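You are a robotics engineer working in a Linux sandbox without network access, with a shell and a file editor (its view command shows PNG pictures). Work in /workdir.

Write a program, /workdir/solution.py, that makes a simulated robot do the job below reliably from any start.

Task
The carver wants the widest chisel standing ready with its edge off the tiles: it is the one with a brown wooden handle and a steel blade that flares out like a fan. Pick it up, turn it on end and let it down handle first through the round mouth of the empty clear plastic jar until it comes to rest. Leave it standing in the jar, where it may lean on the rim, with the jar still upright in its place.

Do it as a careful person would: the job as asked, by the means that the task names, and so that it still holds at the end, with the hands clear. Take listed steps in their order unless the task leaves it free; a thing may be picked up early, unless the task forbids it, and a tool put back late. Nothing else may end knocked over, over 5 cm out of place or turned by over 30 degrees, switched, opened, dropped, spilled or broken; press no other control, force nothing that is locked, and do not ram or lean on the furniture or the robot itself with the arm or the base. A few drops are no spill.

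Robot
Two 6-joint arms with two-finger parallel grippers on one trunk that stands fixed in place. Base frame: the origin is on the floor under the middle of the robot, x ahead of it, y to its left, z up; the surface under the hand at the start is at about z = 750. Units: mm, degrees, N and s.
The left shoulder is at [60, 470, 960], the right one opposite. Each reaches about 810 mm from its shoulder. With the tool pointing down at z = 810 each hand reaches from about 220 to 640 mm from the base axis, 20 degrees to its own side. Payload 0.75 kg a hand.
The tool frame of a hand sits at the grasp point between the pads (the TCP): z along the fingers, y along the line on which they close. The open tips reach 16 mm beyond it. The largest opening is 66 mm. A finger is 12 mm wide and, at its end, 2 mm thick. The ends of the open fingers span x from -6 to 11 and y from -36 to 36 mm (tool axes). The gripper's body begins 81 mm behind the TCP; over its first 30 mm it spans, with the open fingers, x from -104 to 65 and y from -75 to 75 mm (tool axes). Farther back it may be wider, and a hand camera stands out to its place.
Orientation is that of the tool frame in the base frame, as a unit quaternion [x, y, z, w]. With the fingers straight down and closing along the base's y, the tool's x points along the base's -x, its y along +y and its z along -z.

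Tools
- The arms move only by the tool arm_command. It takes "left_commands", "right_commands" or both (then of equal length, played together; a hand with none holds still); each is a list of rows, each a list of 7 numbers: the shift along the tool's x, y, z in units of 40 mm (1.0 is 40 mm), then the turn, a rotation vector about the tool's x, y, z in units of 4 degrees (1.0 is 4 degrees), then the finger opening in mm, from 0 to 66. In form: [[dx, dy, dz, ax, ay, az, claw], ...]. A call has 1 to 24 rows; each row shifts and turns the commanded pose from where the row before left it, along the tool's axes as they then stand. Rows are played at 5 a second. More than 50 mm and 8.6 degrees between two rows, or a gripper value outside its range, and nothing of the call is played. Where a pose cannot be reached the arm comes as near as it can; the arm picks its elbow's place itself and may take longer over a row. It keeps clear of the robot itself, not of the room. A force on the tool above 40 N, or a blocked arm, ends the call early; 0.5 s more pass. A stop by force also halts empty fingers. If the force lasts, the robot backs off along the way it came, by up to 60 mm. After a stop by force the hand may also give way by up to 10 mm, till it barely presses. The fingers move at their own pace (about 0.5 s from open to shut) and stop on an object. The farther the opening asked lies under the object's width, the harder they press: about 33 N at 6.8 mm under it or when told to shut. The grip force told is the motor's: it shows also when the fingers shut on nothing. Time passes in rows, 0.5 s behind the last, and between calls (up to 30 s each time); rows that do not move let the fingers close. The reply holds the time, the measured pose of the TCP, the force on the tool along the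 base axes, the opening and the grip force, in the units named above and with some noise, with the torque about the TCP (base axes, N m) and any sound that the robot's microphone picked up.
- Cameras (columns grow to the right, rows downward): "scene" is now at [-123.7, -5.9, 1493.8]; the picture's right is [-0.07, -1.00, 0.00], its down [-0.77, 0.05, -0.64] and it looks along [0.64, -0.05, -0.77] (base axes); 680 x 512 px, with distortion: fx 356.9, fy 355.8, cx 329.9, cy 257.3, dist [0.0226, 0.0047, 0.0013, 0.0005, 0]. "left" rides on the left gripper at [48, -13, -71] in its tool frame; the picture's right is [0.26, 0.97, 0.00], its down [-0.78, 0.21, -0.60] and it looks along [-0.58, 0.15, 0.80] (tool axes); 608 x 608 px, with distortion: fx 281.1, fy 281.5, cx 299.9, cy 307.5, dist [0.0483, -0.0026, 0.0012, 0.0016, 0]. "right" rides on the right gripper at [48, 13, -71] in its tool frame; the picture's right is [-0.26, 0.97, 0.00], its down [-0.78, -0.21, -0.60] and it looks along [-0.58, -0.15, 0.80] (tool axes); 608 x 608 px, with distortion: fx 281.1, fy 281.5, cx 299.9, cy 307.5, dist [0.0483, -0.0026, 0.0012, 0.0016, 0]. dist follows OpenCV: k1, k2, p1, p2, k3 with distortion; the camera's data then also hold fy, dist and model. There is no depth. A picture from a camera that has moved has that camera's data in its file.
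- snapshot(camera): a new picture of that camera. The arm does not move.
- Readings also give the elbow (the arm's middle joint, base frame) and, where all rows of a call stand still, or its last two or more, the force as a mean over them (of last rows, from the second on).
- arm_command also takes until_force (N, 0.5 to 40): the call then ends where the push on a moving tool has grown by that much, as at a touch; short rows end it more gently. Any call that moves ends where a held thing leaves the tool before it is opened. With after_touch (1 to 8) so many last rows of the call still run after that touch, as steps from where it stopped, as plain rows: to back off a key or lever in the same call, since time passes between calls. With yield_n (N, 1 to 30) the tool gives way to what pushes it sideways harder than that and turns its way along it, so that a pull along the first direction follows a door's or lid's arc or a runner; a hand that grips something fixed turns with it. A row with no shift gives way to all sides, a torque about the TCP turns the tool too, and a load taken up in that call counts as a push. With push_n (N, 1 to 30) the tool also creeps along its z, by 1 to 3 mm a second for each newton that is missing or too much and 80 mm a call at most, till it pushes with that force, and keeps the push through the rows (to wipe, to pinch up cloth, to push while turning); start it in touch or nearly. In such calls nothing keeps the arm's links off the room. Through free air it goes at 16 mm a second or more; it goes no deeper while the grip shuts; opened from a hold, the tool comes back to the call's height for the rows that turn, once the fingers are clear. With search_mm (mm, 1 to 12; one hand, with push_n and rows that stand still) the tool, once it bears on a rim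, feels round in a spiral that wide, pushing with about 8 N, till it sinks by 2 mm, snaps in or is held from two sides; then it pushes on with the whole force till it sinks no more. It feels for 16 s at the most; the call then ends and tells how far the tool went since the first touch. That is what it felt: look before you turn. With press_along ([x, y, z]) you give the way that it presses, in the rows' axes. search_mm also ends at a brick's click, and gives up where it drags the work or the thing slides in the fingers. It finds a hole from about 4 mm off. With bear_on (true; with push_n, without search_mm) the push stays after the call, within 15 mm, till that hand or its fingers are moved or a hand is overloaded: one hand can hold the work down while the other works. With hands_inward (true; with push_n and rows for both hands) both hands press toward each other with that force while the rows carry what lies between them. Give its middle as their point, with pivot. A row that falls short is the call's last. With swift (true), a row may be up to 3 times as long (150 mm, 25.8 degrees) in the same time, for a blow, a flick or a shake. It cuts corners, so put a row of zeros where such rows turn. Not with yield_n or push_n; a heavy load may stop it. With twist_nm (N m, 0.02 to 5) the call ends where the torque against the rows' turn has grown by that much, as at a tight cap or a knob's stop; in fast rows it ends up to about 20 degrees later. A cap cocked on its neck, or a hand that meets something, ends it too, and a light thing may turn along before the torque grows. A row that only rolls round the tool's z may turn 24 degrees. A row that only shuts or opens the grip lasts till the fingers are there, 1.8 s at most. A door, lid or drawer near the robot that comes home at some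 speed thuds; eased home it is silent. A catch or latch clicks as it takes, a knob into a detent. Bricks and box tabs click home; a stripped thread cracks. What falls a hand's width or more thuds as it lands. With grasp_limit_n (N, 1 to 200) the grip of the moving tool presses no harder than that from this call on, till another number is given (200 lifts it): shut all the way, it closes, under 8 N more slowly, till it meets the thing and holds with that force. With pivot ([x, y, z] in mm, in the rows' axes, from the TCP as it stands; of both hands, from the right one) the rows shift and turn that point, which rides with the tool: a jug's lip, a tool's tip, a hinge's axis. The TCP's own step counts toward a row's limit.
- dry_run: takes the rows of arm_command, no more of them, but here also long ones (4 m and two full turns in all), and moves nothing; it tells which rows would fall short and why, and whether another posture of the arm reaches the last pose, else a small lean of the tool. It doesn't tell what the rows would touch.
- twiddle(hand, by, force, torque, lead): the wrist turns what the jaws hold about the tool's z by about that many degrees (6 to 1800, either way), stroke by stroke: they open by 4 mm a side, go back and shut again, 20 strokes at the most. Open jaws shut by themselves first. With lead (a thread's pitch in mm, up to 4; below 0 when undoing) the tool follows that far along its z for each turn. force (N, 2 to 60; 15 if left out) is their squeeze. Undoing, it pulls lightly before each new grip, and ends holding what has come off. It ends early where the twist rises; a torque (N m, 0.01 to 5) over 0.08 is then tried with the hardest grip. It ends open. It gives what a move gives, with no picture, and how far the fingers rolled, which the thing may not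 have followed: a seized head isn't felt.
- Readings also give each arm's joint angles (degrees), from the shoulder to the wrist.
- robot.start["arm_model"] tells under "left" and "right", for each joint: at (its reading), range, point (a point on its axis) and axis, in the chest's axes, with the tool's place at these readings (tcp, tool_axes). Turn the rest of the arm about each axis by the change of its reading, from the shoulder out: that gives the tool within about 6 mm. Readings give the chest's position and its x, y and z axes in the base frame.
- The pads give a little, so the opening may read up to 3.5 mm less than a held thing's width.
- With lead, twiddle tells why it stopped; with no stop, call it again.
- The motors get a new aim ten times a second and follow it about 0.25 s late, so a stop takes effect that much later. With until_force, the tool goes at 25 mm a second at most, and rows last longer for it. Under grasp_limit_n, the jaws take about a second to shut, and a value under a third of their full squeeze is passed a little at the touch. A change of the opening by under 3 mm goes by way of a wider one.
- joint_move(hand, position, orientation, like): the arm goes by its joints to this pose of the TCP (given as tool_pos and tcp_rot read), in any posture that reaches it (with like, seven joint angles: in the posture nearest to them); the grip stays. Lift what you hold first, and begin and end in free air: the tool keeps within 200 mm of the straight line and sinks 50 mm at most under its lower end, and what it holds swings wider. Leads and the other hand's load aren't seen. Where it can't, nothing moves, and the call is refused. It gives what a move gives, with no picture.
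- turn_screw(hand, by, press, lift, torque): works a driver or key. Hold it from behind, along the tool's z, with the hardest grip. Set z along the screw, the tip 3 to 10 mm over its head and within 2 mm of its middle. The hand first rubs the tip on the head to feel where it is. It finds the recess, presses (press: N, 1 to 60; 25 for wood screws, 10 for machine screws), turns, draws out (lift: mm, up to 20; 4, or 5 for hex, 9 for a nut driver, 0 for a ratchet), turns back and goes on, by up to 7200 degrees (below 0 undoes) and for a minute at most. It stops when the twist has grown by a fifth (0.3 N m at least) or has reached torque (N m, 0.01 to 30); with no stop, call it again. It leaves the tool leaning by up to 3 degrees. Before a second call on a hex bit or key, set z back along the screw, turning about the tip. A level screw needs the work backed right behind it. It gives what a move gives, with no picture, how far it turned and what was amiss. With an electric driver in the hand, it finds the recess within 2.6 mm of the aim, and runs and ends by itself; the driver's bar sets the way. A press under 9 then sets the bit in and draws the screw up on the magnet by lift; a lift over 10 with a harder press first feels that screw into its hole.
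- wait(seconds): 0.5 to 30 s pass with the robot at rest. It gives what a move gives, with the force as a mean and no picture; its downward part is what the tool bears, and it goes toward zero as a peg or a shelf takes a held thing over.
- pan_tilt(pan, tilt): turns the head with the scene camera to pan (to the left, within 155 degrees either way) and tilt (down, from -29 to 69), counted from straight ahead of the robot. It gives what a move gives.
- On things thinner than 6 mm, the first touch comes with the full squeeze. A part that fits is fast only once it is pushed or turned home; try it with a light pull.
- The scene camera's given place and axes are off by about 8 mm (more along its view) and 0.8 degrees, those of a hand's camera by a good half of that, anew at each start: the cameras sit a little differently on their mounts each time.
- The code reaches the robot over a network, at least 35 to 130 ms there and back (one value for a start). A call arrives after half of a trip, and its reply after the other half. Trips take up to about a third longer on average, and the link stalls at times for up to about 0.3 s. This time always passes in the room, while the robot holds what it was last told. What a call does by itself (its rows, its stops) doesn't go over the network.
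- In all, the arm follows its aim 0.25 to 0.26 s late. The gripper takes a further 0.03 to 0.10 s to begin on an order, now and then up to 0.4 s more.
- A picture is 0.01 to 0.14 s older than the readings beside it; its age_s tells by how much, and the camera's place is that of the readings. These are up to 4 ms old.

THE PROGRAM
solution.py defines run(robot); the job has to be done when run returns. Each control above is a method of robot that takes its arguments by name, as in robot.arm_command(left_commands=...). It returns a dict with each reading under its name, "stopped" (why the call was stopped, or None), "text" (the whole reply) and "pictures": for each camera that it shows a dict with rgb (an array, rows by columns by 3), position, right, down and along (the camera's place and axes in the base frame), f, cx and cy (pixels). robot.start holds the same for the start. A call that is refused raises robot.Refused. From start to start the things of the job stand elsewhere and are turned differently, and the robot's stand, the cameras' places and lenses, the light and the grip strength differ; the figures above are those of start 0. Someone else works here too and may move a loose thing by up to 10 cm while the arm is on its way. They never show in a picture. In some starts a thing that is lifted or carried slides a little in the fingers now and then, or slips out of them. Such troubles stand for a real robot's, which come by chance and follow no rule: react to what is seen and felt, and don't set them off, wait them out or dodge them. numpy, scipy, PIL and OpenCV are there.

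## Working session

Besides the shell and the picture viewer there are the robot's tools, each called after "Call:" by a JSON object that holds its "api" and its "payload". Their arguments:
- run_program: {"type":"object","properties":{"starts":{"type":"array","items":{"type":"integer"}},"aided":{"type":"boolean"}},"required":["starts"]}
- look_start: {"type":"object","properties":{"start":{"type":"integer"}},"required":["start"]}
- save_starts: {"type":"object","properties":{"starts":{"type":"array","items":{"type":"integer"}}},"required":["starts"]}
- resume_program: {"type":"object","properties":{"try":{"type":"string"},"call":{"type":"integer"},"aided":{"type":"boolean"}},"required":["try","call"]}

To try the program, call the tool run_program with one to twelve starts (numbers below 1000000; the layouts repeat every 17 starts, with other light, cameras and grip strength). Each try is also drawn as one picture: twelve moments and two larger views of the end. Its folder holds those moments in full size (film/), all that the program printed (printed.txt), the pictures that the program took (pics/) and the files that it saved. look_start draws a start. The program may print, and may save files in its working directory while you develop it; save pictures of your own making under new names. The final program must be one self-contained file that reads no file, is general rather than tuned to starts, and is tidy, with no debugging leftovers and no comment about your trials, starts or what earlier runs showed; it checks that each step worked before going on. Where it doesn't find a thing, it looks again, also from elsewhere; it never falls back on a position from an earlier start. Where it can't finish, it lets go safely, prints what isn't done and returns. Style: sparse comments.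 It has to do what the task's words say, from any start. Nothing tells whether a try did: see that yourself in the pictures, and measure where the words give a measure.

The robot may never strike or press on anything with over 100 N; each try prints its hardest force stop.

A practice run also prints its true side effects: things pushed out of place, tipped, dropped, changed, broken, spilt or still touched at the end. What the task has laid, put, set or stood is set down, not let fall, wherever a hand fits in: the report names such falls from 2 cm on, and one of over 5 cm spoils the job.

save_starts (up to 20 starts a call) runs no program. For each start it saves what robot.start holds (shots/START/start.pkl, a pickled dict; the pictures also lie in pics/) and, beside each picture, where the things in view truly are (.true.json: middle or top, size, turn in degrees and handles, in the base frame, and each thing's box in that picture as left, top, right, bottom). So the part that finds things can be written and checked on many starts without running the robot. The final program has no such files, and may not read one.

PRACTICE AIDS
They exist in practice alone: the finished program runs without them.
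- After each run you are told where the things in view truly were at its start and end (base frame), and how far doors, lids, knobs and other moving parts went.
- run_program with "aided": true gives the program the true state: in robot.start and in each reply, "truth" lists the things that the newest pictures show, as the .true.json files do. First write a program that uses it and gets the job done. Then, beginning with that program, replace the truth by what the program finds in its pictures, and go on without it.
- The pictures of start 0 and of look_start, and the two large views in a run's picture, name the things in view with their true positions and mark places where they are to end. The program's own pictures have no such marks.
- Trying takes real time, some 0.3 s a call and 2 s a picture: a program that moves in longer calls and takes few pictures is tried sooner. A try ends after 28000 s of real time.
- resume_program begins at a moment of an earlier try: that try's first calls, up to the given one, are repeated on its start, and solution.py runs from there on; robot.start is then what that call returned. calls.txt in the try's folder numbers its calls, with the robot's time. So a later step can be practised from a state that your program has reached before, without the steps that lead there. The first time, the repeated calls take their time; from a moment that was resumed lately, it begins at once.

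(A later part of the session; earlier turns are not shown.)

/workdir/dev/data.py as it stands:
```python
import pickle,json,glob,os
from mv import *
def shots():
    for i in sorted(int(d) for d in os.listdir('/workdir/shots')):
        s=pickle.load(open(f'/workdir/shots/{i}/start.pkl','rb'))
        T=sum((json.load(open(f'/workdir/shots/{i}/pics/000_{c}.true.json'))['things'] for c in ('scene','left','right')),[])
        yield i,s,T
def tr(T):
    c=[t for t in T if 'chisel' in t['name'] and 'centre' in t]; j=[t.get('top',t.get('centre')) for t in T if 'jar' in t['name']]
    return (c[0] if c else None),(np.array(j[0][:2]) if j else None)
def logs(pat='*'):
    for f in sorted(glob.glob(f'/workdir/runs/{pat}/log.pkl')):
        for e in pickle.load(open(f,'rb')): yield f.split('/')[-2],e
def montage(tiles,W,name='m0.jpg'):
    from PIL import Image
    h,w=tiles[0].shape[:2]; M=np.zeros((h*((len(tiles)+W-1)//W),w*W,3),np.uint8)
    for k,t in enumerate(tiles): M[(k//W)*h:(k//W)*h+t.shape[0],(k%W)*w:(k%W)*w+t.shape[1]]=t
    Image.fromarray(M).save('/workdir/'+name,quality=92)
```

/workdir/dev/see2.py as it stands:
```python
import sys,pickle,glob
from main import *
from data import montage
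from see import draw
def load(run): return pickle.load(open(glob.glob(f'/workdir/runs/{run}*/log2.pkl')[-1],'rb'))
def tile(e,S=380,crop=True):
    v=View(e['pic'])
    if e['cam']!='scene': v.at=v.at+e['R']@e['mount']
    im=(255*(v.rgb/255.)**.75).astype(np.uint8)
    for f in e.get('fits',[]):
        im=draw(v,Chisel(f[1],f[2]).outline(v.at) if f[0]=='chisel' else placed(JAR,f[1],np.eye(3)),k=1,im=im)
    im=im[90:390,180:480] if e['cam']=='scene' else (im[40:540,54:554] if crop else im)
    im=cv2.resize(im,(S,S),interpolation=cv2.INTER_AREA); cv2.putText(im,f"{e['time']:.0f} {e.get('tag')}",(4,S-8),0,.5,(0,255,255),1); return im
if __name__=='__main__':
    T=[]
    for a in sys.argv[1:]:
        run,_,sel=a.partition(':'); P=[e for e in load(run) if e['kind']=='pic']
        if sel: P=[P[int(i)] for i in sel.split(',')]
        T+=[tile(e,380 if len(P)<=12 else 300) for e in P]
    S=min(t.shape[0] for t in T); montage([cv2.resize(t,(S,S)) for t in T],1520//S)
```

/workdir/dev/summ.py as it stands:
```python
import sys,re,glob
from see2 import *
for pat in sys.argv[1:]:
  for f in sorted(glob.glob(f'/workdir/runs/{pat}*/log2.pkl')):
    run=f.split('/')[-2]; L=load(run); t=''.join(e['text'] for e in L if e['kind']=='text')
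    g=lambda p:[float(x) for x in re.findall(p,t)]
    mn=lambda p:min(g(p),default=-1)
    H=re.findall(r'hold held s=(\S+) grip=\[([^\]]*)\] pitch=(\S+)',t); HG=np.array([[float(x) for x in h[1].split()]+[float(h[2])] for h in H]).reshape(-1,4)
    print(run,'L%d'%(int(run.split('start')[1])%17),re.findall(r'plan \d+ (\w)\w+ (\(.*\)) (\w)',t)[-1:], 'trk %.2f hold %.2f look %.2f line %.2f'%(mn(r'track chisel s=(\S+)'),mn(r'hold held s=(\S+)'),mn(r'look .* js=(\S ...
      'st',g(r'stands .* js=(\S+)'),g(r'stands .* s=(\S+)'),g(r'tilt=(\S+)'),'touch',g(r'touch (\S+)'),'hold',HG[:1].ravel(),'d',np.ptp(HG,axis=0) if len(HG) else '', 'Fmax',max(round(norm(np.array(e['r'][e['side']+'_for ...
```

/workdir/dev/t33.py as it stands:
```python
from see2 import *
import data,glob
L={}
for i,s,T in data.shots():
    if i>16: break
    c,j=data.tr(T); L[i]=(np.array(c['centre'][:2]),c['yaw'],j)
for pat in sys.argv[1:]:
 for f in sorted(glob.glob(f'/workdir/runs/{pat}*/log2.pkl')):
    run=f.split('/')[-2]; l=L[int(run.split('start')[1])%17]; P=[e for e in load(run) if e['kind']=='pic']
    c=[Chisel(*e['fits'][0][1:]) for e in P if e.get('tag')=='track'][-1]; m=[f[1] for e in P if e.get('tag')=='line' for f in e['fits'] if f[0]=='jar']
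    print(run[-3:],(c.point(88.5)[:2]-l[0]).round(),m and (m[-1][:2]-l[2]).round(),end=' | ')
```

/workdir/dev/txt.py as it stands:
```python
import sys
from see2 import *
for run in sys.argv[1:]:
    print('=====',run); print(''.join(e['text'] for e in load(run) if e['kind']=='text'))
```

```bash
cd /workdir/dev; python summ.py 016; python txt.py 016_start316; python t33.py 016 | head -40
```

```text
016_start311 L5 [('l', '(22, -15, -6)', 'T')] trk 0.76 hold 0.32 look 0.73 line 0.46 st [0.89] [0.54] [2.15] touch [3.9, 6.7] hold [-3.5  0.2 -1.8 21. ] d [2.  0.6 0.9 4. ] Fmax 25 SB 0
016_start312 L6 [('l', '(28, 0, 0)', 'T')] trk 0.86 hold 0.34 look 0.62 line 0.40 st [0.94] [0.56] [2.22] touch [0.1, 5.0] hold [-2.3 -0.5 -5.4 27. ] d [0.6 0.1 0.6 1. ] Fmax 30 SB 0
016_start313 L7 [('l', '(28, 0, 0)', 'T')] trk 0.55 hold 0.34 look 0.45 line 0.34 st [0.98] [0.54] [3.45] touch [0.8, 7.9] hold [-1.9  0.1 -5.6 27. ] d [2.3 1.3 0.7 2. ] Fmax 28 SB 0
016_start314 L8 [('l', '(22, 15, 6)', 'T')] trk 0.96 hold 0.44 look 0.62 line 0.45 st [0.89] [0.53] [1.5] touch [2.8, 5.3] hold [-2.   0.1 -2.6 20. ] d [3.4 0.4 0.7 2. ] Fmax 24 SB 0
016_start315 L9 [('l', '(28, 0, 0)', 'T')] trk 0.95 hold 0.34 look 0.67 line 0.46 st [1.05] [0.55] [0.71] touch [0.8, 0.9] hold [-2.1  0.3 -5.5 28. ] d [0.2 0.2 0.4 2. ] Fmax 28 SB 0
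016_start316 L10 [('r', '(28, 0, 0)', 'T')] trk 0.80 hold 0.32 look 0.55 line 0.49 st [0.83] [0.54] [4.38] touch [2.0, -4.1, 0.4, 3.3] hold [-3.7  0.2 -2.7 19. ] d [0.3 0.4 0.5 8. ] Fmax 31 SB 0
016_start317 L11 [('l', '(10, -8, 0)', 'T')] trk 0.77 hold 0.43 look 0.89 line 0.60 st [0.92] [0.51] [10.8] touch [0.2, 3.9] hold [-2.9  0.  -5.1  7. ] d [0.3 0.1 0.3 2. ] Fmax 21 SB 0
016_start318 L12 [('l', '(16, 0, 0)', 'T')] trk 0.86 hold 0.41 look 0.85 line 0.55 st [1.0] [0.6] [15.85] touch [-0.7, 7.9] hold [-0.5  0.4 -6.1 14. ] d [0.9 0.1 0.4 1. ] Fmax 26 SB 0
016_start319 L13 [('r', '(22, 0, 6)', 'T')] trk 0.82 hold 0.31 look 0.84 line 0.55 st [0.98] [0.46] [4.6] touch [2.6, 6.3] hold [-2.7 -0.1 -5.9 20. ] d [1.9 0.  0.5 5. ] Fmax 26 SB 0
016_start320 L14 [('l', '(16, -15, -6)', 'T')] trk 0.78 hold 0.43 look 0.71 line 0.42 st [0.96] [0.51] [3.56] touch [2.8, 5.8] hold [ 0.7 -0.1 -4.1 16. ] d [0.2 0.2 0.3 2. ] Fmax 25 SB 0
016_start321 L15 [('r', '(28, 0, 0)', 'T')] trk 0.93 hold 0.34 look 0.62 line 0.43 st [1.0] [0.54] [2.16] touch [0.2, 5.9] hold [-2.1  0.1 -5.5 27. ] d [0.5 0.1 0.5 1. ] Fmax 18 SB 0
016_start322 L16 [('l', '(28, 0, 0)', 'T')] trk 0.89 hold 0.43 look 0.69 line 0.54 st [1.09] [0.55] [0.6] touch [1.6, 3.7] hold [-0.6  0.5 -4.7 26. ] d [1.8 0.6 0.9 1. ] Fmax 26 SB 0
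===== 016_start316
[10] survey chisel s=0.82 grip=[265.8  69.1 758.2] yaw=102 like=1.52 mouth=[ 436.3 -178.5  843.2] js=0.76
plan 61 left (22, 8, 6) False
[23] hover chisel s=1.20 grip=[-18.2  -7.7 142.5] pitch=22 skew=-5.0 like=1.83 mount=[ 1.7  3.3 -8.3]
[23] recheck mouth=[ 435.7 -178.3  843.8] js=0.75
[39] track chisel s=1.21 grip=[-29.5   1.8  85.8] pitch=21 skew=-6.1 at=[259.6  74.7 759.8]
[45] track chisel s=1.20 grip=[-34.4   3.4  37.8] pitch=20 skew=-6.1 at=[261.4  74.6 759.5]
[54] track chisel s=0.98 grip=[0.9 1.6 4.5] pitch=20 skew=-6.2 at=[262.4  74.1 758.1]
10.6/6 9.1/7 5.7/7 3.4/7 2.1/11 2.0/18 touch 2.0 9.5 [-0.7  0.2]
[63] track chisel s=0.94 grip=[-2.3  1.2 -4.8] pitch=20 skew=-6.1 at=[262.6  74.3 758.3]
[68] hold held s=0.65 grip=[-3.7  0.2 -2.7] pitch=19 skew=0.9 near=0.59 far=0.65 w=16.6
rest 13 [380.   80.  759.5] [-0.9 -0.3  0. ] ['right']
way 925 0 27
18.7/5 16.6/6 14.5/5 11.9/4 9.9/5 6.8/5 3.2/6 0.0/5 -2.4/4 -3.7/7 -4.0/10 -4.1/13 touch -4.1 6.7 [ 0.8 -0.4]
[113] survey chisel s=0.77 grip=[372.6  69.4 757.4] yaw=-163 like=1.47 mouth=[ 435.5 -178.4  844.3] js=0.75
plan 4 right (28, 0, 0) True
[130] hover chisel s=1.01 grip=[ -9.3   5.7 147.6] pitch=30 skew=1.2 like=1.64 mount=[-4.6 -2.6  3. ]
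[130] recheck mouth=[ 626.6 -353.4  844.1] js=0.45
[145] track chisel s=1.05 grip=[-30.7  -2.8  88.3] pitch=28 skew=0.5 at=[361.6  70.8 757.9]
[151] track chisel s=1.06 grip=[-34.4  -1.9  38.9] pitch=27 skew=0.0 at=[363.8  70.2 759. ]
[159] track chisel s=0.80 grip=[-0.   0.5  2.6] pitch=28 skew=-0.1 at=[364.9  71.2 760.3]
8.3/5 5.6/5 2.7/6 0.4/5 0.5/7 0.3/9 0.4/11 touch 0.4 3.1 [0.  2.6]
[168] track chisel s=0.83 grip=[-2.7 -3.2 -4.5] pitch=28 skew=-0.1 at=[366.1  71.  759.8]
[174] hold held s=0.60 grip=[-3.9 -0.2 -2.9] pitch=26 skew=0.6 near=0.53 far=0.6 w=16.5
placing 4 130
way 925 5 19
[187] hold held s=0.36 grip=[-3.8 -0.2 -2.9] pitch=26 skew=0.6 near=0.36 far=0.36 w=16.5
[187] look mouth=[ 435.4 -169.4  849.5] js=0.55 was=[ 435.5 -178.4  844.3]
[198] hold held s=0.35 grip=[-3.8 -0.2 -3.1] pitch=26 skew=0.5 near=0.35 far=0.35 w=16.5
[198] line mouth=[ 435.2 -169.7  848.5] js=0.54 off=0.84
[208] hold held s=0.33 grip=[-4.  -0.2 -3.2] pitch=27 skew=0.5 near=0.33 far=0.33 w=16.5
[208] line mouth=[ 435.4 -170.6  846.2] js=0.49 off=1.13
[216] hold held s=0.32 grip=[-3.8 -0.2 -3.2] pitch=27 skew=0.4 near=0.32 far=0.33 w=16.5
18.0/4 14.4/3 11.3/4 8.4/5 5.8/4 3.3/5 3.1/8 3.3/10 touch 3.3 4.5 [0.7 0.2]
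[230] hold held s=0.33 grip=[-3.8 -0.2 -3.1] pitch=26 skew=0.4 near=0.33 far=0.33 w=16.5
[243] stands mouth=[ 436.5 -170.4  849.7] js=0.83 chisel s=0.54 grip=[ 433.1 -168.8  856. ] yaw=-78 tilt=4.38
way 1025 0 19
[254] end

311 [1. 4.] [ 8. -1.] | 312 [-10.  -5.] [ -3. -13.] | 313 [ 6. 12.] [1. 2.] | 314 [ 5. -2.] [10. -4.] | 315 [3. 2.] [6. 0.] | 316 [111.   9.] [5. 5.] | 317 [ 4. -0.] [ 1. -2.] | 318 [ 5. 11.] [3. 1.] | 319 [3. 1.] [-13.  -4.] | 320 [4. 7.] [-2. -2.] | 321 [ 3. -5.] [-4. -2.] | 322 [7. 9.] [2. 0.] | 
```

View /workdir/runs/016_start316/film.png

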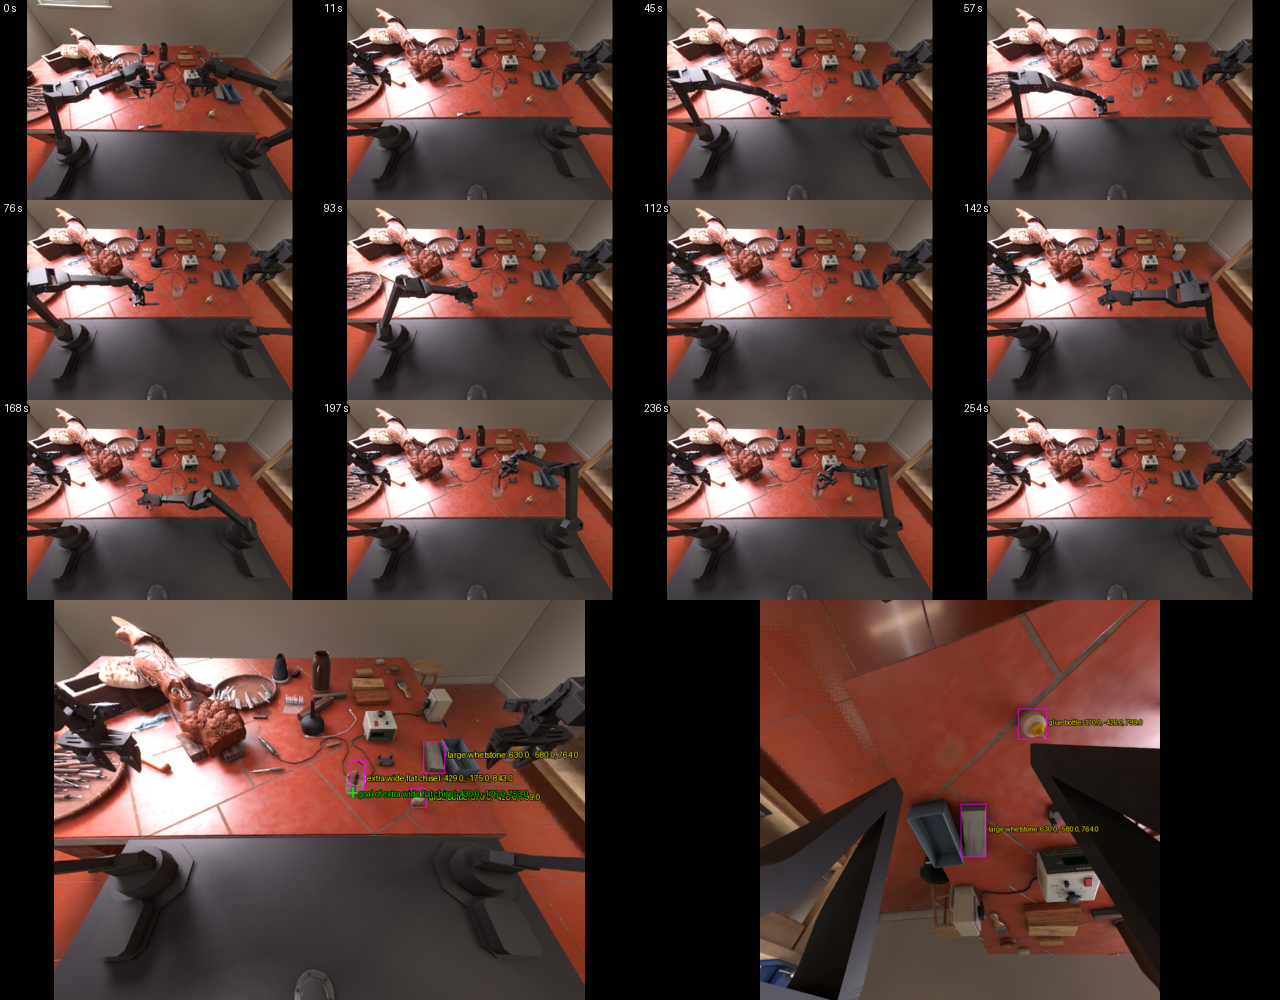

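Call:
{"api": "run_program", "payload": {"starts": [1323,2324,3325,4326,5327,6328,7329,8330,9331,10332,11333,12334]}}

```text
start 1323: the program ran to its end; ended at 172 s after 65 calls; force stops 0; side effects: none; picture: runs/017_start1323/film.png
truly, at the start (base frame, mm): extra wide flat chisel middle [238.0, 287.0, 759.0], turned -110.0 degrees; plastic jar top [380.0, 149.0, 753.0], turned -90.0 degrees; glue bottle middle [320.0, -101.0, 799.0], turned -90.0 degrees; plastic jar middle [380.0, 149.0, 797.0], turned -90.0 degrees; marking scriber middle [506.0, 263.0, 759.0], turned 98.0 degrees; handpiece cord middle [609.0, -79.0, 753.0]; pale stick offcut middle [686.0, -58.0, 756.0], turned -68.0 degrees
truly, at the end (base frame, mm): extra wide flat chisel middle [380.0, 151.0, 843.0], turned -80.0 degrees; plastic jar top [380.0, 149.0, 753.0], turned -90.0 degrees; whetstone soaking trough middle [560.0, -625.0, 777.0], turned 0.0 degrees; large whetstone middle [580.0, -530.0, 764.0], turned -10.0 degrees
truly, parts that move: collet ring turns from 0 (shut) to 60 (open) degrees: -0 at the start, -0 to -0 on the way, -0 at the end
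The chisel stands in the jar.

start 2324: the program ran to its end; ended at 162 s after 67 calls; force stops 0; side effects: none; picture: runs/017_start2324/film.png
truly, at the start (base frame, mm): extra wide flat chisel middle [317.0, 145.0, 759.0], turned 129.0 degrees; plastic jar top [380.0, -116.0, 753.0], turned -90.0 degrees; plastic jar middle [380.0, -116.0, 797.0], turned -90.0 degrees; marking scriber middle [506.0, 163.0, 759.0], turned 98.0 degrees; glue bottle middle [320.0, -366.0, 799.0], turned -90.0 degrees; rotary handpiece middle [676.0, 181.0, 763.0], turned 126.0 degrees; collet ring middle [676.0, 181.0, 763.0], turned to -0.0 degrees (shut 0.0, open 60.0); handpiece cord middle [609.0, -179.0, 753.0]; rough prop block middle [689.0, 386.0, 772.0], turned -149.0 degrees; pale stick offcut middle [686.0, -158.0, 756.0], turned -68.0 degrees; handpiece rest middle [560.0, -400.0, 765.0], turned -90.0 degrees
truly, at the end (base frame, mm): extra wide flat chisel middle [378.0, -140.0, 840.0], turned -89.0 degrees; plastic jar top [380.0, -118.0, 753.0], turned -90.0 degrees; glue bottle middle [320.0, -366.0, 799.0], turned -90.0 degrees; handpiece rest middle [560.0, -400.0, 765.0], turned -90.0 degrees; large whetstone middle [580.0, -630.0, 764.0], turned -10.0 degrees; whetstone soaking trough middle [560.0, -725.0, 777.0], turned 0.0 degrees
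truly, parts that move: collet ring turns from 0 (shut) to 60 (open) degrees: -0 at the start, -0 to -0 on the way, -0 at the end; power switch turns from -14 (shut) to 14 (open) degrees: -14 at the start, -14 to -14 on the way, -14 at the end
The chisel stands in the jar.

start 3325: the program ran to its end; ended at 325 s after 136 calls; force stops 0; side effects: none; picture: runs/017_start3325/film.png
truly, at the start (base frame, mm): extra wide flat chisel middle [263.0, 64.0, 759.0], turned 100.0 degrees; plastic jar top [430.0, -176.0, 753.0], turned -90.0 degrees; glue bottle middle [370.0, -426.0, 799.0], turned -90.0 degrees; plastic jar middle [430.0, -176.0, 797.0], turned -90.0 degrees; handpiece rest middle [610.0, -350.0, 765.0], turned -90.0 degrees; direction switch middle [786.0, -368.0, 845.0], slid to 0.0 (shut 0.0, open 16.0); power switch middle [787.0, -316.0, 842.0], turned to -14.0 degrees (shut -14.0, open 14.0); handpiece cord middle [659.0, -129.0, 753.0]; large whetstone middle [630.0, -580.0, 764.0], turned -10.0 degrees; marking scriber middle [556.0, 213.0, 759.0], turned 98.0 degrees; speed dial middle [849.0, -350.0, 853.0], turned to 0.0 degrees (shut 0.0, open 270.0)
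truly, at the end (base frame, mm): extra wide flat chisel middle [428.0, -173.0, 843.0], turned -108.0 degrees; plastic jar top [430.0, -175.0, 753.0], turned -90.0 degrees; glue bottle middle [370.0, -426.0, 799.0], turned -90.0 degrees; large whetstone middle [630.0, -580.0, 764.0], turned -10.0 degrees; whetstone soaking trough middle [610.0, -675.0, 777.0], turned 0.0 degrees
truly, parts that move: direction switch slides from 0 (shut) to 16 (open) mm: 0 at the start, 0 to 0 on the way, 0 at the end; power switch turns from -14 (shut) to 14 (open) degrees: -14 at the start, -14 to -14 on the way, -14 at the end; speed dial turns from 0 (shut) to 270 (open) degrees: 0 at the start, 0 to 0 on the way, 0 at the end; collet ring turns from 0 (shut) to 60 (open) degrees: -0 at the start, -0 to -0 on the way, -0 at the end
The chisel stands in the jar.

start 4326: the program ran to its end; ended at 171 s after 73 calls; force stops 0; side effects: none; picture: runs/017_start4326/film.png
truly, at the start (base frame, mm): extra wide flat chisel middle [303.0, 300.0, 759.0], turned 144.0 degrees; plastic jar middle [380.0, 117.0, 797.0], turned -90.0 degrees; glue bottle middle [320.0, -133.0, 799.0], turned -90.0 degrees; marking scriber middle [506.0, 263.0, 759.0], turned 98.0 degrees; rough prop block middle [689.0, 486.0, 772.0], turned -149.0 degrees; handpiece cord middle [609.0, -79.0, 753.0]; rough prop block middle [659.0, 649.0, 772.0], turned -143.0 degrees; rotary handpiece middle [676.0, 281.0, 763.0], turned 126.0 degrees; collet ring middle [676.0, 281.0, 763.0], turned to -0.0 degrees (shut 0.0, open 60.0)
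truly, at the end (base frame, mm): extra wide flat chisel middle [378.0, 94.0, 841.0], turned -87.0 degrees; plastic jar top [380.0, 117.0, 753.0], turned -90.0 degrees; whetstone soaking trough middle [560.0, -625.0, 777.0], turned 0.0 degrees; large whetstone middle [580.0, -530.0, 764.0], turned -10.0 degrees
truly, parts that move: collet ring turns from 0 (shut) to 60 (open) degrees: -0 at the start, -0 to -0 on the way, -0 at the end
The chisel stands in the jar.

start 5327: the program ran to its end; ended at 165 s after 70 calls; force stops 0; side effects: none; picture: runs/017_start5327/film.png
truly, at the start (base frame, mm): extra wide flat chisel middle [377.0, 176.0, 759.0], turned 92.0 degrees; plastic jar top [380.0, -149.0, 753.0], turned -90.0 degrees; plastic jar middle [380.0, -149.0, 797.0], turned -90.0 degrees; glue bottle middle [320.0, -399.0, 799.0], turned -90.0 degrees; handpiece cord middle [609.0, -129.0, 753.0]; handpiece rest middle [560.0, -350.0, 765.0], turned -90.0 degrees; marking scriber middle [506.0, 213.0, 759.0], turned 98.0 degrees; pale stick offcut middle [686.0, -108.0, 756.0], turned -68.0 degrees; power switch middle [737.0, -316.0, 842.0], turned to -14.0 degrees (shut -14.0, open 14.0); direction switch middle [736.0, -368.0, 845.0], slid to 0.0 (shut 0.0, open 16.0)
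truly, at the end (base frame, mm): extra wide flat chisel middle [386.0, -148.0, 843.0], turned -158.0 degrees; plastic jar top [380.0, -150.0, 753.0], turned -90.0 degrees; glue bottle middle [320.0, -399.0, 799.0], turned -90.0 degrees; large whetstone middle [580.0, -580.0, 764.0], turned -10.0 degrees; whetstone soaking trough middle [560.0, -675.0, 777.0], turned 0.0 degrees; handpiece rest middle [560.0, -350.0, 765.0], turned -90.0 degrees
truly, parts that move: power switch turns from -14 (shut) to 14 (open) degrees: -14 at the start, -14 to -14 on the way, -14 at the end; direction switch slides from 0 (shut) to 16 (open) mm: 0 at the start, 0 to 0 on the way, 0 at the end; collet ring turns from 0 (shut) to 60 (open) degrees: -0 at the start, -0 to -0 on the way, -0 at the end
The chisel stands in the jar.

start 6328: the program ran to its end; ended at 182 s after 85 calls; force stops 0; side effects: none; picture: runs/017_start6328/film.png
truly, at the start (base frame, mm): extra wide flat chisel middle [318.0, -112.0, 759.0], turned 179.0 degrees; plastic jar top [430.0, -349.0, 753.0], turned -90.0 degrees; plastic jar middle [430.0, -349.0, 797.0], turned -90.0 degrees; glue bottle middle [370.0, -599.0, 799.0], turned -90.0 degrees; handpiece rest middle [610.0, -400.0, 765.0], turned -90.0 degrees; marking scriber middle [556.0, 163.0, 759.0], turned 98.0 degrees; large whetstone middle [630.0, -630.0, 764.0], turned -10.0 degrees; handpiece cord middle [659.0, -179.0, 753.0]
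truly, at the end (base frame, mm): extra wide flat chisel middle [435.0, -356.0, 843.0], turned -122.0 degrees; glue bottle middle [370.0, -599.0, 799.0], turned -90.0 degrees; plastic jar middle [430.0, -349.0, 797.0], turned -90.0 degrees; handpiece rest middle [610.0, -400.0, 765.0], turned -90.0 degrees
truly, parts that move: power switch turns from -14 (shut) to 14 (open) degrees: -14 at the start, -14 to -14 on the way, -14 at the end; speed dial turns from 0 (shut) to 270 (open) degrees: 0 at the start, 0 to 0 on the way, 0 at the end
The chisel stands in the jar.

start 7329: the program ran to its end; ended at 166 s after 71 calls; force stops 0; side effects: none; picture: runs/017_start7329/film.png
truly, at the start (base frame, mm): extra wide flat chisel middle [253.0, 47.0, 759.0], turned -96.0 degrees; plastic jar top [430.0, -42.0, 753.0], turned -90.0 degrees; plastic jar middle [430.0, -42.0, 797.0], turned -90.0 degrees; glue bottle middle [370.0, -292.0, 799.0], turned -90.0 degrees; handpiece cord middle [659.0, -129.0, 753.0]; handpiece rest middle [610.0, -350.0, 765.0], turned -90.0 degrees; marking scriber middle [556.0, 213.0, 759.0], turned 98.0 degrees; pale stick offcut middle [736.0, -108.0, 756.0], turned -68.0 degrees
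truly, at the end (base frame, mm): extra wide flat chisel middle [435.0, -43.0, 843.0], turned -138.0 degrees; plastic jar top [430.0, -42.0, 753.0], turned -90.0 degrees; glue bottle middle [370.0, -292.0, 799.0], turned -90.0 degrees; large whetstone middle [630.0, -580.0, 764.0], turned -10.0 degrees; whetstone soaking trough middle [610.0, -675.0, 777.0], turned 0.0 degrees
truly, parts that move: collet ring turns from 0 (shut) to 60 (open) degrees: -0 at the start, -0 to -0 on the way, -0 at the end; direction switch slides from 0 (shut) to 16 (open) mm: 0 at the start, 0 to 0 on the way, 0 at the end; power switch turns from -14 (shut) to 14 (open) degrees: -14 at the start, -14 to -14 on the way, -14 at the end
The chisel stands in the jar.

start 8330: the program ran to its end; ended at 181 s after 79 calls; force stops 0; side effects: none; picture: runs/017_start8330/film.png
truly, at the start (base frame, mm): extra wide flat chisel middle [356.0, 253.0, 759.0], turned -6.0 degrees; plastic jar middle [380.0, -18.0, 797.0], turned -90.0 degrees; marking scriber middle [506.0, 163.0, 759.0], turned 98.0 degrees; glue bottle middle [320.0, -268.0, 799.0], turned -90.0 degrees; rotary handpiece middle [676.0, 181.0, 763.0], turned 126.0 degrees; rough prop block middle [689.0, 386.0, 772.0], turned -149.0 degrees; collet ring middle [676.0, 181.0, 763.0], turned to -0.0 degrees (shut 0.0, open 60.0); rough prop block middle [659.0, 549.0, 772.0], turned -143.0 degrees; handpiece cord middle [609.0, -179.0, 753.0]
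truly, at the end (base frame, mm): extra wide flat chisel middle [383.0, -15.0, 843.0], turned -125.0 degrees; plastic jar top [380.0, -18.0, 753.0], turned -90.0 degrees; glue bottle middle [320.0, -268.0, 799.0], turned -90.0 degrees; handpiece rest middle [560.0, -400.0, 765.0], turned -90.0 degrees; large whetstone middle [580.0, -630.0, 764.0], turned -10.0 degrees; whetstone soaking trough middle [560.0, -725.0, 777.0], turned 0.0 degrees
truly, parts that move: collet ring turns from 0 (shut) to 60 (open) degrees: -0 at the start, -0 to -0 on the way, -0 at the end
The chisel stands in the jar.

start 9331: the program ran to its end; ended at 168 s after 68 calls; force stops 0; side effects: none; picture: runs/017_start9331/film.png
truly, at the start (base frame, mm): extra wide flat chisel middle [348.0, -61.0, 759.0], turned 171.0 degrees; plastic jar top [430.0, -337.0, 753.0], turned -90.0 degrees; plastic jar middle [430.0, -337.0, 797.0], turned -90.0 degrees; glue bottle middle [370.0, -587.0, 799.0], turned -90.0 degrees; marking scriber middle [556.0, 163.0, 759.0], turned 98.0 degrees; handpiece rest middle [610.0, -400.0, 765.0], turned -90.0 degrees; handpiece cord middle [659.0, -179.0, 753.0]
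truly, at the end (base frame, mm): extra wide flat chisel middle [429.0, -339.0, 843.0], turned -129.0 degrees; glue bottle middle [370.0, -587.0, 799.0], turned -90.0 degrees; plastic jar middle [431.0, -337.0, 797.0], turned -90.0 degrees; handpiece rest middle [610.0, -400.0, 765.0], turned -90.0 degrees
truly, parts that move: power switch turns from -14 (shut) to 14 (open) degrees: -14 at the start, -14 to -14 on the way, -14 at the end; direction switch slides from 0 (shut) to 16 (open) mm: 0 at the start, 0 to 0 on the way, 0 at the end; speed dial turns from 0 (shut) to 270 (open) degrees: 0 at the start, 0 to 0 on the way, 0 at the end
The chisel stands in the jar.

start 10332: the program ran to its end; ended at 169 s after 68 calls; force stops 0; side effects: none; picture: runs/017_start10332/film.png
truly, at the start (base frame, mm): extra wide flat chisel middle [450.0, -7.0, 759.0], turned -87.0 degrees; plastic jar top [430.0, -216.0, 753.0], turned -90.0 degrees; plastic jar middle [430.0, -216.0, 797.0], turned -90.0 degrees; glue bottle middle [370.0, -466.0, 799.0], turned -90.0 degrees; marking scriber middle [556.0, 213.0, 759.0], turned 98.0 degrees; handpiece rest middle [610.0, -350.0, 765.0], turned -90.0 degrees; handpiece cord middle [659.0, -129.0, 753.0]
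truly, at the end (base frame, mm): extra wide flat chisel middle [426.0, -210.0, 843.0], turned 155.0 degrees; glue bottle middle [370.0, -466.0, 799.0], turned -90.0 degrees; plastic jar middle [432.0, -214.0, 797.0], turned -89.0 degrees; large whetstone middle [630.0, -580.0, 764.0], turned -10.0 degrees; whetstone soaking trough middle [610.0, -675.0, 777.0], turned 0.0 degrees
truly, parts that move: power switch turns from -14 (shut) to 14 (open) degrees: -14 at the start, -14 to -14 on the way, -14 at the end; direction switch slides from 0 (shut) to 16 (open) mm: 0 at the start, 0 to 0 on the way, 0 at the end; collet ring turns from 0 (shut) to 60 (open) degrees: -0 at the start, -0 to -0 on the way, -0 at the end; speed dial turns from 0 (shut) to 270 (open) degrees: 0 at the start, 0 to 0 on the way, 0 at the end
The chisel stands in the jar.

start 11333: the program ran to its end; ended at 183 s after 88 calls; force stops 0; side effects: none; picture: runs/017_start11333/film.png
truly, at the start (base frame, mm): extra wide flat chisel middle [249.0, 86.0, 759.0], turned -82.0 degrees; plastic jar top [380.0, -37.0, 753.0], turned -90.0 degrees; plastic jar middle [380.0, -37.0, 797.0], turned -90.0 degrees; glue bottle middle [320.0, -287.0, 799.0], turned -90.0 degrees; marking scriber middle [506.0, 213.0, 759.0], turned 98.0 degrees; handpiece cord middle [609.0, -129.0, 753.0]; handpiece rest middle [560.0, -350.0, 765.0], turned -90.0 degrees; rotary handpiece middle [676.0, 231.0, 763.0], turned 126.0 degrees; pale stick offcut middle [686.0, -108.0, 756.0], turned -68.0 degrees; collet ring middle [676.0, 231.0, 763.0], turned to -0.0 degrees (shut 0.0, open 60.0)
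truly, at the end (base frame, mm): extra wide flat chisel middle [379.0, -38.0, 843.0], turned -159.0 degrees; plastic jar top [380.0, -37.0, 753.0], turned -90.0 degrees; glue bottle middle [320.0, -287.0, 799.0], turned -90.0 degrees; large whetstone middle [580.0, -580.0, 764.0], turned -10.0 degrees; whetstone soaking trough middle [560.0, -675.0, 777.0], turned 0.0 degrees; handpiece rest middle [560.0, -350.0, 765.0], turned -90.0 degrees
truly, parts that move: collet ring turns from 0 (shut) to 60 (open) degrees: -0 at the start, -0 to -0 on the way, -0 at the end; direction switch slides from 0 (shut) to 16 (open) mm: 0 at the start, 0 to 0 on the way, 0 at the end; power switch turns from -14 (shut) to 14 (open) degrees: -14 at the start, -14 to -14 on the way, -14 at the end; speed dial turns from 0 (shut) to 270 (open) degrees: 0 at the start, 0 to 0 on the way, 0 at the end
The chisel stands in the jar.

start 12334: the program ran to its end; ended at 176 s after 75 calls; force stops 0; side effects: none; picture: runs/017_start12334/film.png
truly, at the start (base frame, mm): extra wide flat chisel middle [371.0, 88.0, 759.0], turned 63.0 degrees; plastic jar top [336.0, -100.0, 753.0], turned -90.0 degrees; marking scriber middle [506.0, 213.0, 759.0], turned 98.0 degrees; plastic jar middle [336.0, -100.0, 797.0], turned -90.0 degrees; glue bottle middle [276.0, -350.0, 799.0], turned -90.0 degrees; rotary handpiece middle [676.0, 231.0, 763.0], turned 126.0 degrees; collet ring middle [676.0, 231.0, 763.0], turned to -0.0 degrees (shut 0.0, open 60.0); handpiece cord middle [609.0, -129.0, 753.0]; handpiece rest middle [560.0, -350.0, 765.0], turned -90.0 degrees; rough prop block middle [689.0, 436.0, 772.0], turned -149.0 degrees; small lead plug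 middle [755.0, 31.0, 753.0], turned 82.0 degrees
truly, at the end (base frame, mm): extra wide flat chisel middle [334.0, -104.0, 843.0], turned -89.0 degrees; plastic jar top [336.0, -100.0, 753.0], turned -90.0 degrees; glue bottle middle [276.0, -350.0, 799.0], turned -90.0 degrees; large whetstone middle [580.0, -580.0, 764.0], turned -10.0 degrees; whetstone soaking trough middle [560.0, -675.0, 777.0], turned 0.0 degrees; handpiece rest middle [560.0, -350.0, 765.0], turned -90.0 degrees
truly, parts that move: collet ring turns from 0 (shut) to 60 (open) degrees: -0 at the start, -0 to -0 on the way, -0 at the end
The chisel stands in the jar.
```

```bash
cd /workdir/dev; python summ.py 017; python txt.py 017_start3325; python t33.py 017 | head -40
```

```text
017_start10332 L13 [('r', '(22, 8, 0)', 'T')] trk 0.77 hold 0.28 look 0.61 line 0.58 st [0.96] [0.51] [4.54] touch [3.3, 6.0] hold [ 0.9  0.5 -2.9 20. ] d [0.3 0.1 0.4 1. ] Fmax 27 SB 0
017_start11333 L11 [('r', '(22, 0, 6)', 'T')] trk 0.77 hold 0.32 look 0.87 line 0.54 st [0.94] [0.56] [2.77] touch [-0.4, 3.0] hold [-2.2  0.1 -5.9 23. ] d [1.  0.1 1.  0. ] Fmax 21 SB 0
017_start12334 L9 [('l', '(28, 0, 0)', 'T')] trk 0.85 hold 0.29 look 0.58 line 0.47 st [0.94] [0.53] [1.54] touch [-0.3, 1.6] hold [-2.8  0.2 -5.1 28. ] d [0.7 0.3 0.3 2. ] Fmax 26 SB 0
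017_start1323 L14 [('l', '(16, -15, -6)', 'T')] trk 0.69 hold 0.29 look 0.87 line 0.47 st [0.94] [0.53] [6.06] touch [3.5, 3.2] hold [ 0.5 -0.1 -4.3 16. ] d [0.3 0.1 0.2 3. ] Fmax 20 SB 0
017_start2324 L12 [('l', '(16, 0, 0)', 'T')] trk 0.84 hold 0.41 look 0.72 line 0.47 st [1.0] [0.61] [18.44] touch [-1.1, 6.2] hold [-0.4  0.4 -5.4 14. ] d [0.1 0.3 0.2 0. ] Fmax 28 SB 0
017_start3325 L10 [('r', '(28, 0, 0)', 'T')] trk 0.86 hold 0.28 look 0.47 line 0.43 st [0.89] [0.49] [3.85] touch [2.2, -4.0, -1.2, 2.2] hold [ 0.1  0.4 -5.  15. ] d [ 2.3  0.9  0.4 14. ] Fmax 30 SB 0
017_start4326 L8 [('l', '(16, 15, 6)', 'T')] trk 0.96 hold 0.42 look 0.58 line 0.38 st [0.9] [0.55] [14.27] touch [1.7, 3.4] hold [ 0.9  0.1 -3.7 14. ] d [0.4 0.2 0.4 1. ] Fmax 22 SB 0
017_start5327 L6 [('l', '(28, 0, 0)', 'T')] trk 0.93 hold 0.33 look 0.70 line 0.44 st [1.03] [0.48] [2.25] touch [1.4, 6.0] hold [-2.2 -0.  -5.5 27. ] d [0.4 0.2 0.2 4. ] Fmax 33 SB 0
017_start6328 L4 [('r', '(22, 0, 0)', 'T')] trk 0.81 hold 0.32 look 0.82 line 0.50 st [0.98] [0.51] [4.45] touch [-0.8, 2.8] hold [-1.6  0.2 -5.5 23. ] d [0.4 0.1 0.4 0. ] Fmax 19 SB 0
017_start7329 L2 [('r', '(22, -15, -6)', 'T')] trk 0.88 hold 0.34 look 0.67 line 0.58 st [0.95] [0.55] [0.76] touch [3.4, 2.3] hold [ 0.9 -0.1 -2.6 22. ] d [0.2 0.1 0.3 0. ] Fmax 25 SB 0
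017_start8330 L0 [('l', '(28, 0, 0)', 'T')] trk 0.75 hold 0.33 look 0.70 line 0.47 st [1.02] [0.54] [0.99] touch [-0.6, 6.1] hold [-3.9 -0.3 -6.1 26. ] d [0.5 0.1 0.6 3. ] Fmax 27 SB 0
017_start9331 L15 [('r', '(28, 0, 0)', 'T')] trk 0.87 hold 0.30 look 0.69 line 0.40 st [0.94] [0.51] [1.81] touch [-0.5, 3.0] hold [-2.8  0.  -5.8 28. ] d [0.6 0.2 0.6 1. ] Fmax 19 SB 0
===== 017_start3325
[9] survey chisel s=0.82 grip=[263.1  66.7 758.8] yaw=101 like=1.5 mouth=[ 434.2 -182.8  844.1] js=0.78
plan 61 left (16, 8, 6) False
[24] hover chisel s=1.15 grip=[-16.7  -2.7 137.1] pitch=16 skew=-5.5 like=1.78 mount=[ 0.3  2.1 -7.2]
[24] recheck mouth=[ 433.5 -182.5  844.8] js=0.78
[39] track chisel s=1.16 grip=[-26.6   0.4  86.3] pitch=15 skew=-6.2 at=[261.9  73.9 757.2]
[45] track chisel s=1.17 grip=[-30.6   0.5  36.4] pitch=15 skew=-6.2 at=[263.3  73.9 757.6]
[52] track chisel s=0.92 grip=[1.8 0.8 4.7] pitch=15 skew=-6.0 at=[263.8  72.9 756. ]
9.2/7 7.5/7 6.9/7 4.0/7 2.3/8 2.3/13 2.2/17 touch 2.2 9.2 [ 0.7 -1.6]
[63] track chisel s=0.87 grip=[ 0.  -1.1 -2.7] pitch=15 skew=-6.1 at=[264.1  71.5 755.3]
[69] hold held s=0.59 grip=[ 0.1  0.4 -5. ] pitch=15 skew=0.4 near=0.59 far=0.64 w=16.9
rest 17 [380.   80.  759.5] [-0.9 -0.3  0. ] ['right']
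way 925 0 25
19.2/5 15.9/4 11.7/4 9.5/4 5.6/4 3.1/6 0.8/6 -1.3/6 -3.6/5 -3.8/6 -4.1/8 -4.0/11 touch -4.0 2.5 [ 2.  -3.5]
[117] survey chisel s=0.76 grip=[373.2  63.5 757. ] yaw=-163 like=1.46 mouth=[ 434.  -182.6  844.4] js=0.78
plan 4 right (28, 0, 0) True
[135] hover chisel s=0.99 grip=[ -9.1   9.2 149.7] pitch=30 skew=-0.7 like=1.63 mount=[ 3.4 -0.8 -0.1]
[135] recheck mouth=[ 625.7 -361.9  844.6] js=0.42
[151] track chisel s=1.02 grip=[-32.7  -4.1  89.1] pitch=28 skew=0.6 at=[364.4  69.2 756.7]
[157] track chisel s=1.03 grip=[-35.3  -0.6  38.3] pitch=28 skew=0.2 at=[366.2  67.8 758.3]
   go 6 [-1.4 -0.8 -2. ]
[169] track chisel s=0.87 grip=[-2.7  0.6  1.5] pitch=27 skew=0.3 at=[367.6  68.1 760.2]
[173] track chisel s=0.88 grip=[1.5 0.5 7.5] pitch=28 skew=-0.3 at=[369.2  68.5 758.6]
14.1/-1 16.0/2 16.7/2 13.4/1 10.4/0 8.8/3 6.5/4 5.6/4 3.9/4 3.4/5 0.8/4 -1.1/8 -1.1/10 -1.2/12 touch -1.2 7.5 [0.3 0.1]
[190] track chisel s=0.86 grip=[-0.5 -1.5 -6.4] pitch=30 skew=0.0 at=[369.3  67.7 759.5]
[196] hold held s=0.52 grip=[-2.2 -0.3 -5.1] pitch=29 skew=-0.4 near=0.52 far=0.55 w=16.6
placing 4 130
way 925 5 19
[210] hold held s=0.29 grip=[-1.9 -0.4 -5.1] pitch=29 skew=-0.3 near=0.29 far=0.3 w=16.6
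[210] look mouth=[ 434.6 -167.9  846. ] js=0.47 was=[ 434.  -182.6  844.4]
[230] hold held s=0.28 grip=[-1.9 -0.5 -5.1] pitch=29 skew=-0.4 near=0.28 far=0.28 w=16.6
[230] line mouth=[ 434.9 -168.4  848.2] js=0.43 off=1.63
[248] hold held s=0.29 grip=[-2.1 -0.5 -5.1] pitch=29 skew=-0.4 near=0.29 far=0.29 w=16.5
[248] line mouth=[ 435.4 -169.6  847.2] js=0.46 off=1.99
[265] hold held s=0.28 grip=[-1.7 -0.4 -5.4] pitch=29 skew=-0.4 near=0.28 far=0.29 w=16.5
19.1/5 16.3/5 14.0/5 11.8/4 9.2/4 6.2/4 4.4/4 2.5/7 2.4/8 2.2/11 touch 2.2 5.1 [0.1 0.3]
[291] hold held s=0.30 grip=[-1.7 -0.4 -5.4] pitch=29 skew=-0.4 near=0.3 far=0.3 w=16.5
[314] stands mouth=[ 435.3 -167.7  850.8] js=0.89 chisel s=0.49 grip=[ 433.  -165.3  856.7] yaw=-95 tilt=3.85
way 1000 0 18
[325] end

332 [ 2. -0.] [-13.  -7.] | 333 [0. 1.] [-5. -3.] | 334 [ 5. -2.] [ 4. -1.] | 323 [2. 8.] [-2. -2.] | 324 [ 4. 11.] [6. 4.] | 325 [114.   6.] [5. 6.] | 326 [ 4. -3.] [ 9. -4.] | 327 [-10.  -7.] [ -3. -10.] | 328 [-4. 15.] [-5. -4.] | 329 [-2. -1.] [4. 6.] | 330 [1. 5.] [7. 4.] | 331 [ 3. -5.] [-2. -2.] | 
```

```bash
cd /workdir/dev; python txt.py 017_start11333;  python txt.py 017_start6328; python txt.py 017_start10332
```

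```text
===== 017_start11333
[9] survey chisel s=0.80 grip=[272.6  76.2 757.1] yaw=-84 like=1.49 mouth=[400.7 -39.4 843.8] js=0.84
plan 14 right (22, 0, 6) True
[24] hover chisel s=1.19 grip=[-30.8  20.8 139.5] pitch=21 skew=-5.2 like=1.87 mount=[-5.4  2.2  4.8]
[24] recheck mouth=[ 560.1 -212.6  845. ] js=0.37
[40] track chisel s=1.15 grip=[-31.   -3.6  85. ] pitch=22 skew=-5.6 at=[250.1  80.1 765.4]
[45] track chisel s=1.14 grip=[-34.4  -1.6  38.2] pitch=21 skew=-6.2 at=[251.2  79.1 765.2]
   go 6 [-0.9 -2.4 -5.7]
[58] track chisel s=0.93 grip=[-4.8 -0.7  1.8] pitch=21 skew=-6.1 at=[250.1  79.  763.9]
[64] track chisel s=0.90 grip=[ 0.4 -0.4  4.2] pitch=22 skew=-5.9 at=[249.7  78.9 763.9]
10.3/-2 11.7/3 12.3/4 12.2/5 11.7/5 9.2/5 6.9/6 3.7/5 2.8/5 0.9/6 0.6/6 0.3/6 0.0/5 -0.2/7 -0.3/6 -0.4/8 touch -0.4 -3.8 [ 1. -0.]
[82] track chisel s=0.77 grip=[-1.5 -0.5 -5.6] pitch=24 skew=-5.7 at=[250.   78.9 764.3]
[88] hold held s=0.47 grip=[-2.2  0.1 -5.9] pitch=23 skew=-0.3 near=0.47 far=0.48 w=16.6
placing 3 -20
way 900 5 19
[101] hold held s=0.36 grip=[-2.3  0.1 -5.8] pitch=23 skew=-0.2 near=0.36 far=0.37 w=16.6
[101] look mouth=[374.1 -38.  837.3] js=0.87 was=[400.7 -39.4 843.8]
   go 6 [-0.2 -0.3 -2.2]
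[118] hold held s=0.37 grip=[-2.5  0.2 -5.8] pitch=23 skew=-0.1 near=0.37 far=0.37 w=16.5
[118] line mouth=[373.7 -39.7 837.9] js=0.56 off=2.48
[128] hold held s=0.38 grip=[-2.8  0.2 -5.5] pitch=23 skew=-0.1 near=0.38 far=0.38 w=16.5
[128] line mouth=[374.7 -39.7 836.8] js=0.54 off=3.0
[138] hold held s=0.35 grip=[-3.   0.2 -5.2] pitch=23 skew=-0.1 near=0.35 far=0.36 w=16.5
18.7/5 13.6/5 11.1/5 8.9/5 7.1/5 3.7/5 3.3/6 3.0/9 touch 3.0 3.9 [0.7 0.9]
[153] hold held s=0.32 grip=[-3.2  0.1 -4.9] pitch=23 skew=0.1 near=0.32 far=0.33 w=16.5
[168] stands mouth=[374.3 -40.3 836.3] js=0.94 chisel s=0.56 grip=[375.8 -42.9 842.6] yaw=-39 tilt=2.77
way 1025 0 20
[183] end

===== 017_start6328
[11] survey chisel s=0.86 grip=[ 334.  -114.   759.5] yaw=180 like=1.57 mouth=[ 457.5 -359.9  848.1] js=0.74
plan 10 right (22, 0, 0) True
[27] hover chisel s=1.20 grip=[ -6.5  12.  131.7] pitch=21 skew=-5.2 like=1.84 mount=[0.4 1.1 1.4]
[27] recheck mouth=[ 654.8 -414.7  845.9] js=0.44
   go 6 [-0.1  0.8 -2.1]
[47] track chisel s=1.21 grip=[-26.8   2.6  84.1] pitch=21 skew=-0.4 at=[309.  -98.  763.8]
[55] track chisel s=1.21 grip=[-26.2  -2.6  39.9] pitch=22 skew=-0.1 at=[306.4 -98.3 762.1]
[62] track chisel s=0.95 grip=[ 2.6 -4.6  3.7] pitch=22 skew=-0.0 at=[ 306.1 -102.1  761. ]
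   go 4 [-0.1 -0.2  0.9]
[70] track chisel s=0.95 grip=[2.1 0.3 5.6] pitch=22 skew=-0.5 at=[ 306.  -102.2  760.3]
12.8/1 13.1/6 10.1/5 9.2/5 7.2/5 5.3/6 3.3/6 0.6/5 -0.7/9 -0.8/13 -0.8/19 touch -0.8 9.4 [0.1 0.5]
[83] track chisel s=0.81 grip=[-1.8  2.1 -4.4] pitch=23 skew=2.1 at=[305.6 -97.4 759.5]
[90] hold held s=0.51 grip=[-1.6  0.2 -5.5] pitch=23 skew=-0.4 near=0.51 far=0.52 w=16.7
placing 5 80
way 900 10 26
[106] hold held s=0.43 grip=[-1.7  0.2 -5.4] pitch=23 skew=-0.4 near=0.43 far=0.44 w=16.7
[106] look mouth=[ 428.2 -358.   827. ] js=0.82 was=[ 457.5 -359.9  848.1]
[118] hold held s=0.42 grip=[-1.8  0.2 -5.3] pitch=23 skew=-0.5 near=0.42 far=0.42 w=16.7
[118] line mouth=[ 425.2 -354.4  831.4] js=0.5 off=7.77
[128] hold held s=0.40 grip=[-1.8  0.2 -5.3] pitch=23 skew=-0.5 near=0.4 far=0.4 w=16.7
[128] line mouth=[ 424.7 -353.   834.2] js=0.52 off=3.05
[138] hold held s=0.39 grip=[-1.7  0.2 -5.3] pitch=23 skew=-0.6 near=0.39 far=0.39 w=16.7
17.5/5 14.7/6 12.7/5 9.5/7 7.7/5 6.2/6 3.3/7 3.3/10 2.8/14 touch 2.8 4.6 [3.  0.1]
[154] hold held s=0.32 grip=[-1.4  0.1 -5.1] pitch=23 skew=0.2 near=0.32 far=0.33 w=16.8
[169] stands mouth=[ 420.2 -351.4  828.8] js=0.98 chisel s=0.51 grip=[ 426.4 -354.8  834.6] yaw=116 tilt=4.45
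way 1025 0 16
[182] end

===== 017_start10332
[10] survey chisel s=0.76 grip=[488.8 -10.  760.1] yaw=-89 like=1.43 mouth=[ 462.9 -214.9  846.8] js=0.79
plan 13 right (22, 8, 0) True
[27] hover chisel s=1.18 grip=[-24.9  40.  134. ] pitch=20 skew=-1.5 like=1.83 mount=[-11.   -3.9   3.7]
[27] recheck mouth=[ 463.3 -215.   846.4] js=0.79
[43] track chisel s=1.15 grip=[-23.4  -5.6  86.5] pitch=22 skew=0.8 at=[450.2 -13.2 763.7]
[50] track chisel s=1.17 grip=[-26.3  -4.1  39. ] pitch=22 skew=0.3 at=[451.8 -15.2 762.6]
[57] track chisel s=0.83 grip=[ 3.8 -0.3  5. ] pitch=21 skew=-0.1 at=[451.4 -15.3 761.1]
11.9/6 8.6/6 5.8/5 3.5/7 3.5/11 3.3/13 touch 3.3 4.9 [-0.6  0.9]
[66] track chisel s=0.77 grip=[ 0.9 -1.7 -2.4] pitch=22 skew=-0.0 at=[451.9 -14.8 760.8]
[72] hold held s=0.53 grip=[ 0.9  0.5 -2.9] pitch=20 skew=1.1 near=0.38 far=0.53 w=17.0
placing 3 -60
way 925 5 18
[85] hold held s=0.42 grip=[ 0.7  0.6 -3. ] pitch=20 skew=1.3 near=0.42 far=0.42 w=17.1
[85] look mouth=[ 415.5 -220.7  831.7] js=0.61 was=[ 462.9 -214.9  846.8]
[96] hold held s=0.42 grip=[ 0.7  0.6 -2.8] pitch=21 skew=1.3 near=0.42 far=0.42 w=17.1
[96] line mouth=[ 415.7 -222.5  831.1] js=0.67 off=3.7
[107] hold held s=0.37 grip=[ 0.7  0.6 -2.8] pitch=21 skew=1.3 near=0.37 far=0.37 w=17.0
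[107] line mouth=[ 416.6 -223.1  831.4] js=0.58 off=4.09
[116] hold held s=0.38 grip=[ 0.6  0.6 -2.8] pitch=21 skew=1.2 near=0.38 far=0.38 w=17.0
16.9/6 13.8/5 11.2/5 8.6/5 6.9/4 6.0/8 6.3/11 6.0/14 touch 6.0 7.5 [1.1 1.8]
[132] hold held s=0.28 grip=[ 0.7  0.6 -2.6] pitch=21 skew=1.0 near=0.28 far=0.31 w=17.0
[155] stands mouth=[ 418.2 -222.5  829. ] js=0.96 chisel s=0.51 grip=[ 414.4 -220.   835.4] yaw=-19 tilt=4.54
way 1025 0 17
[169] end
```

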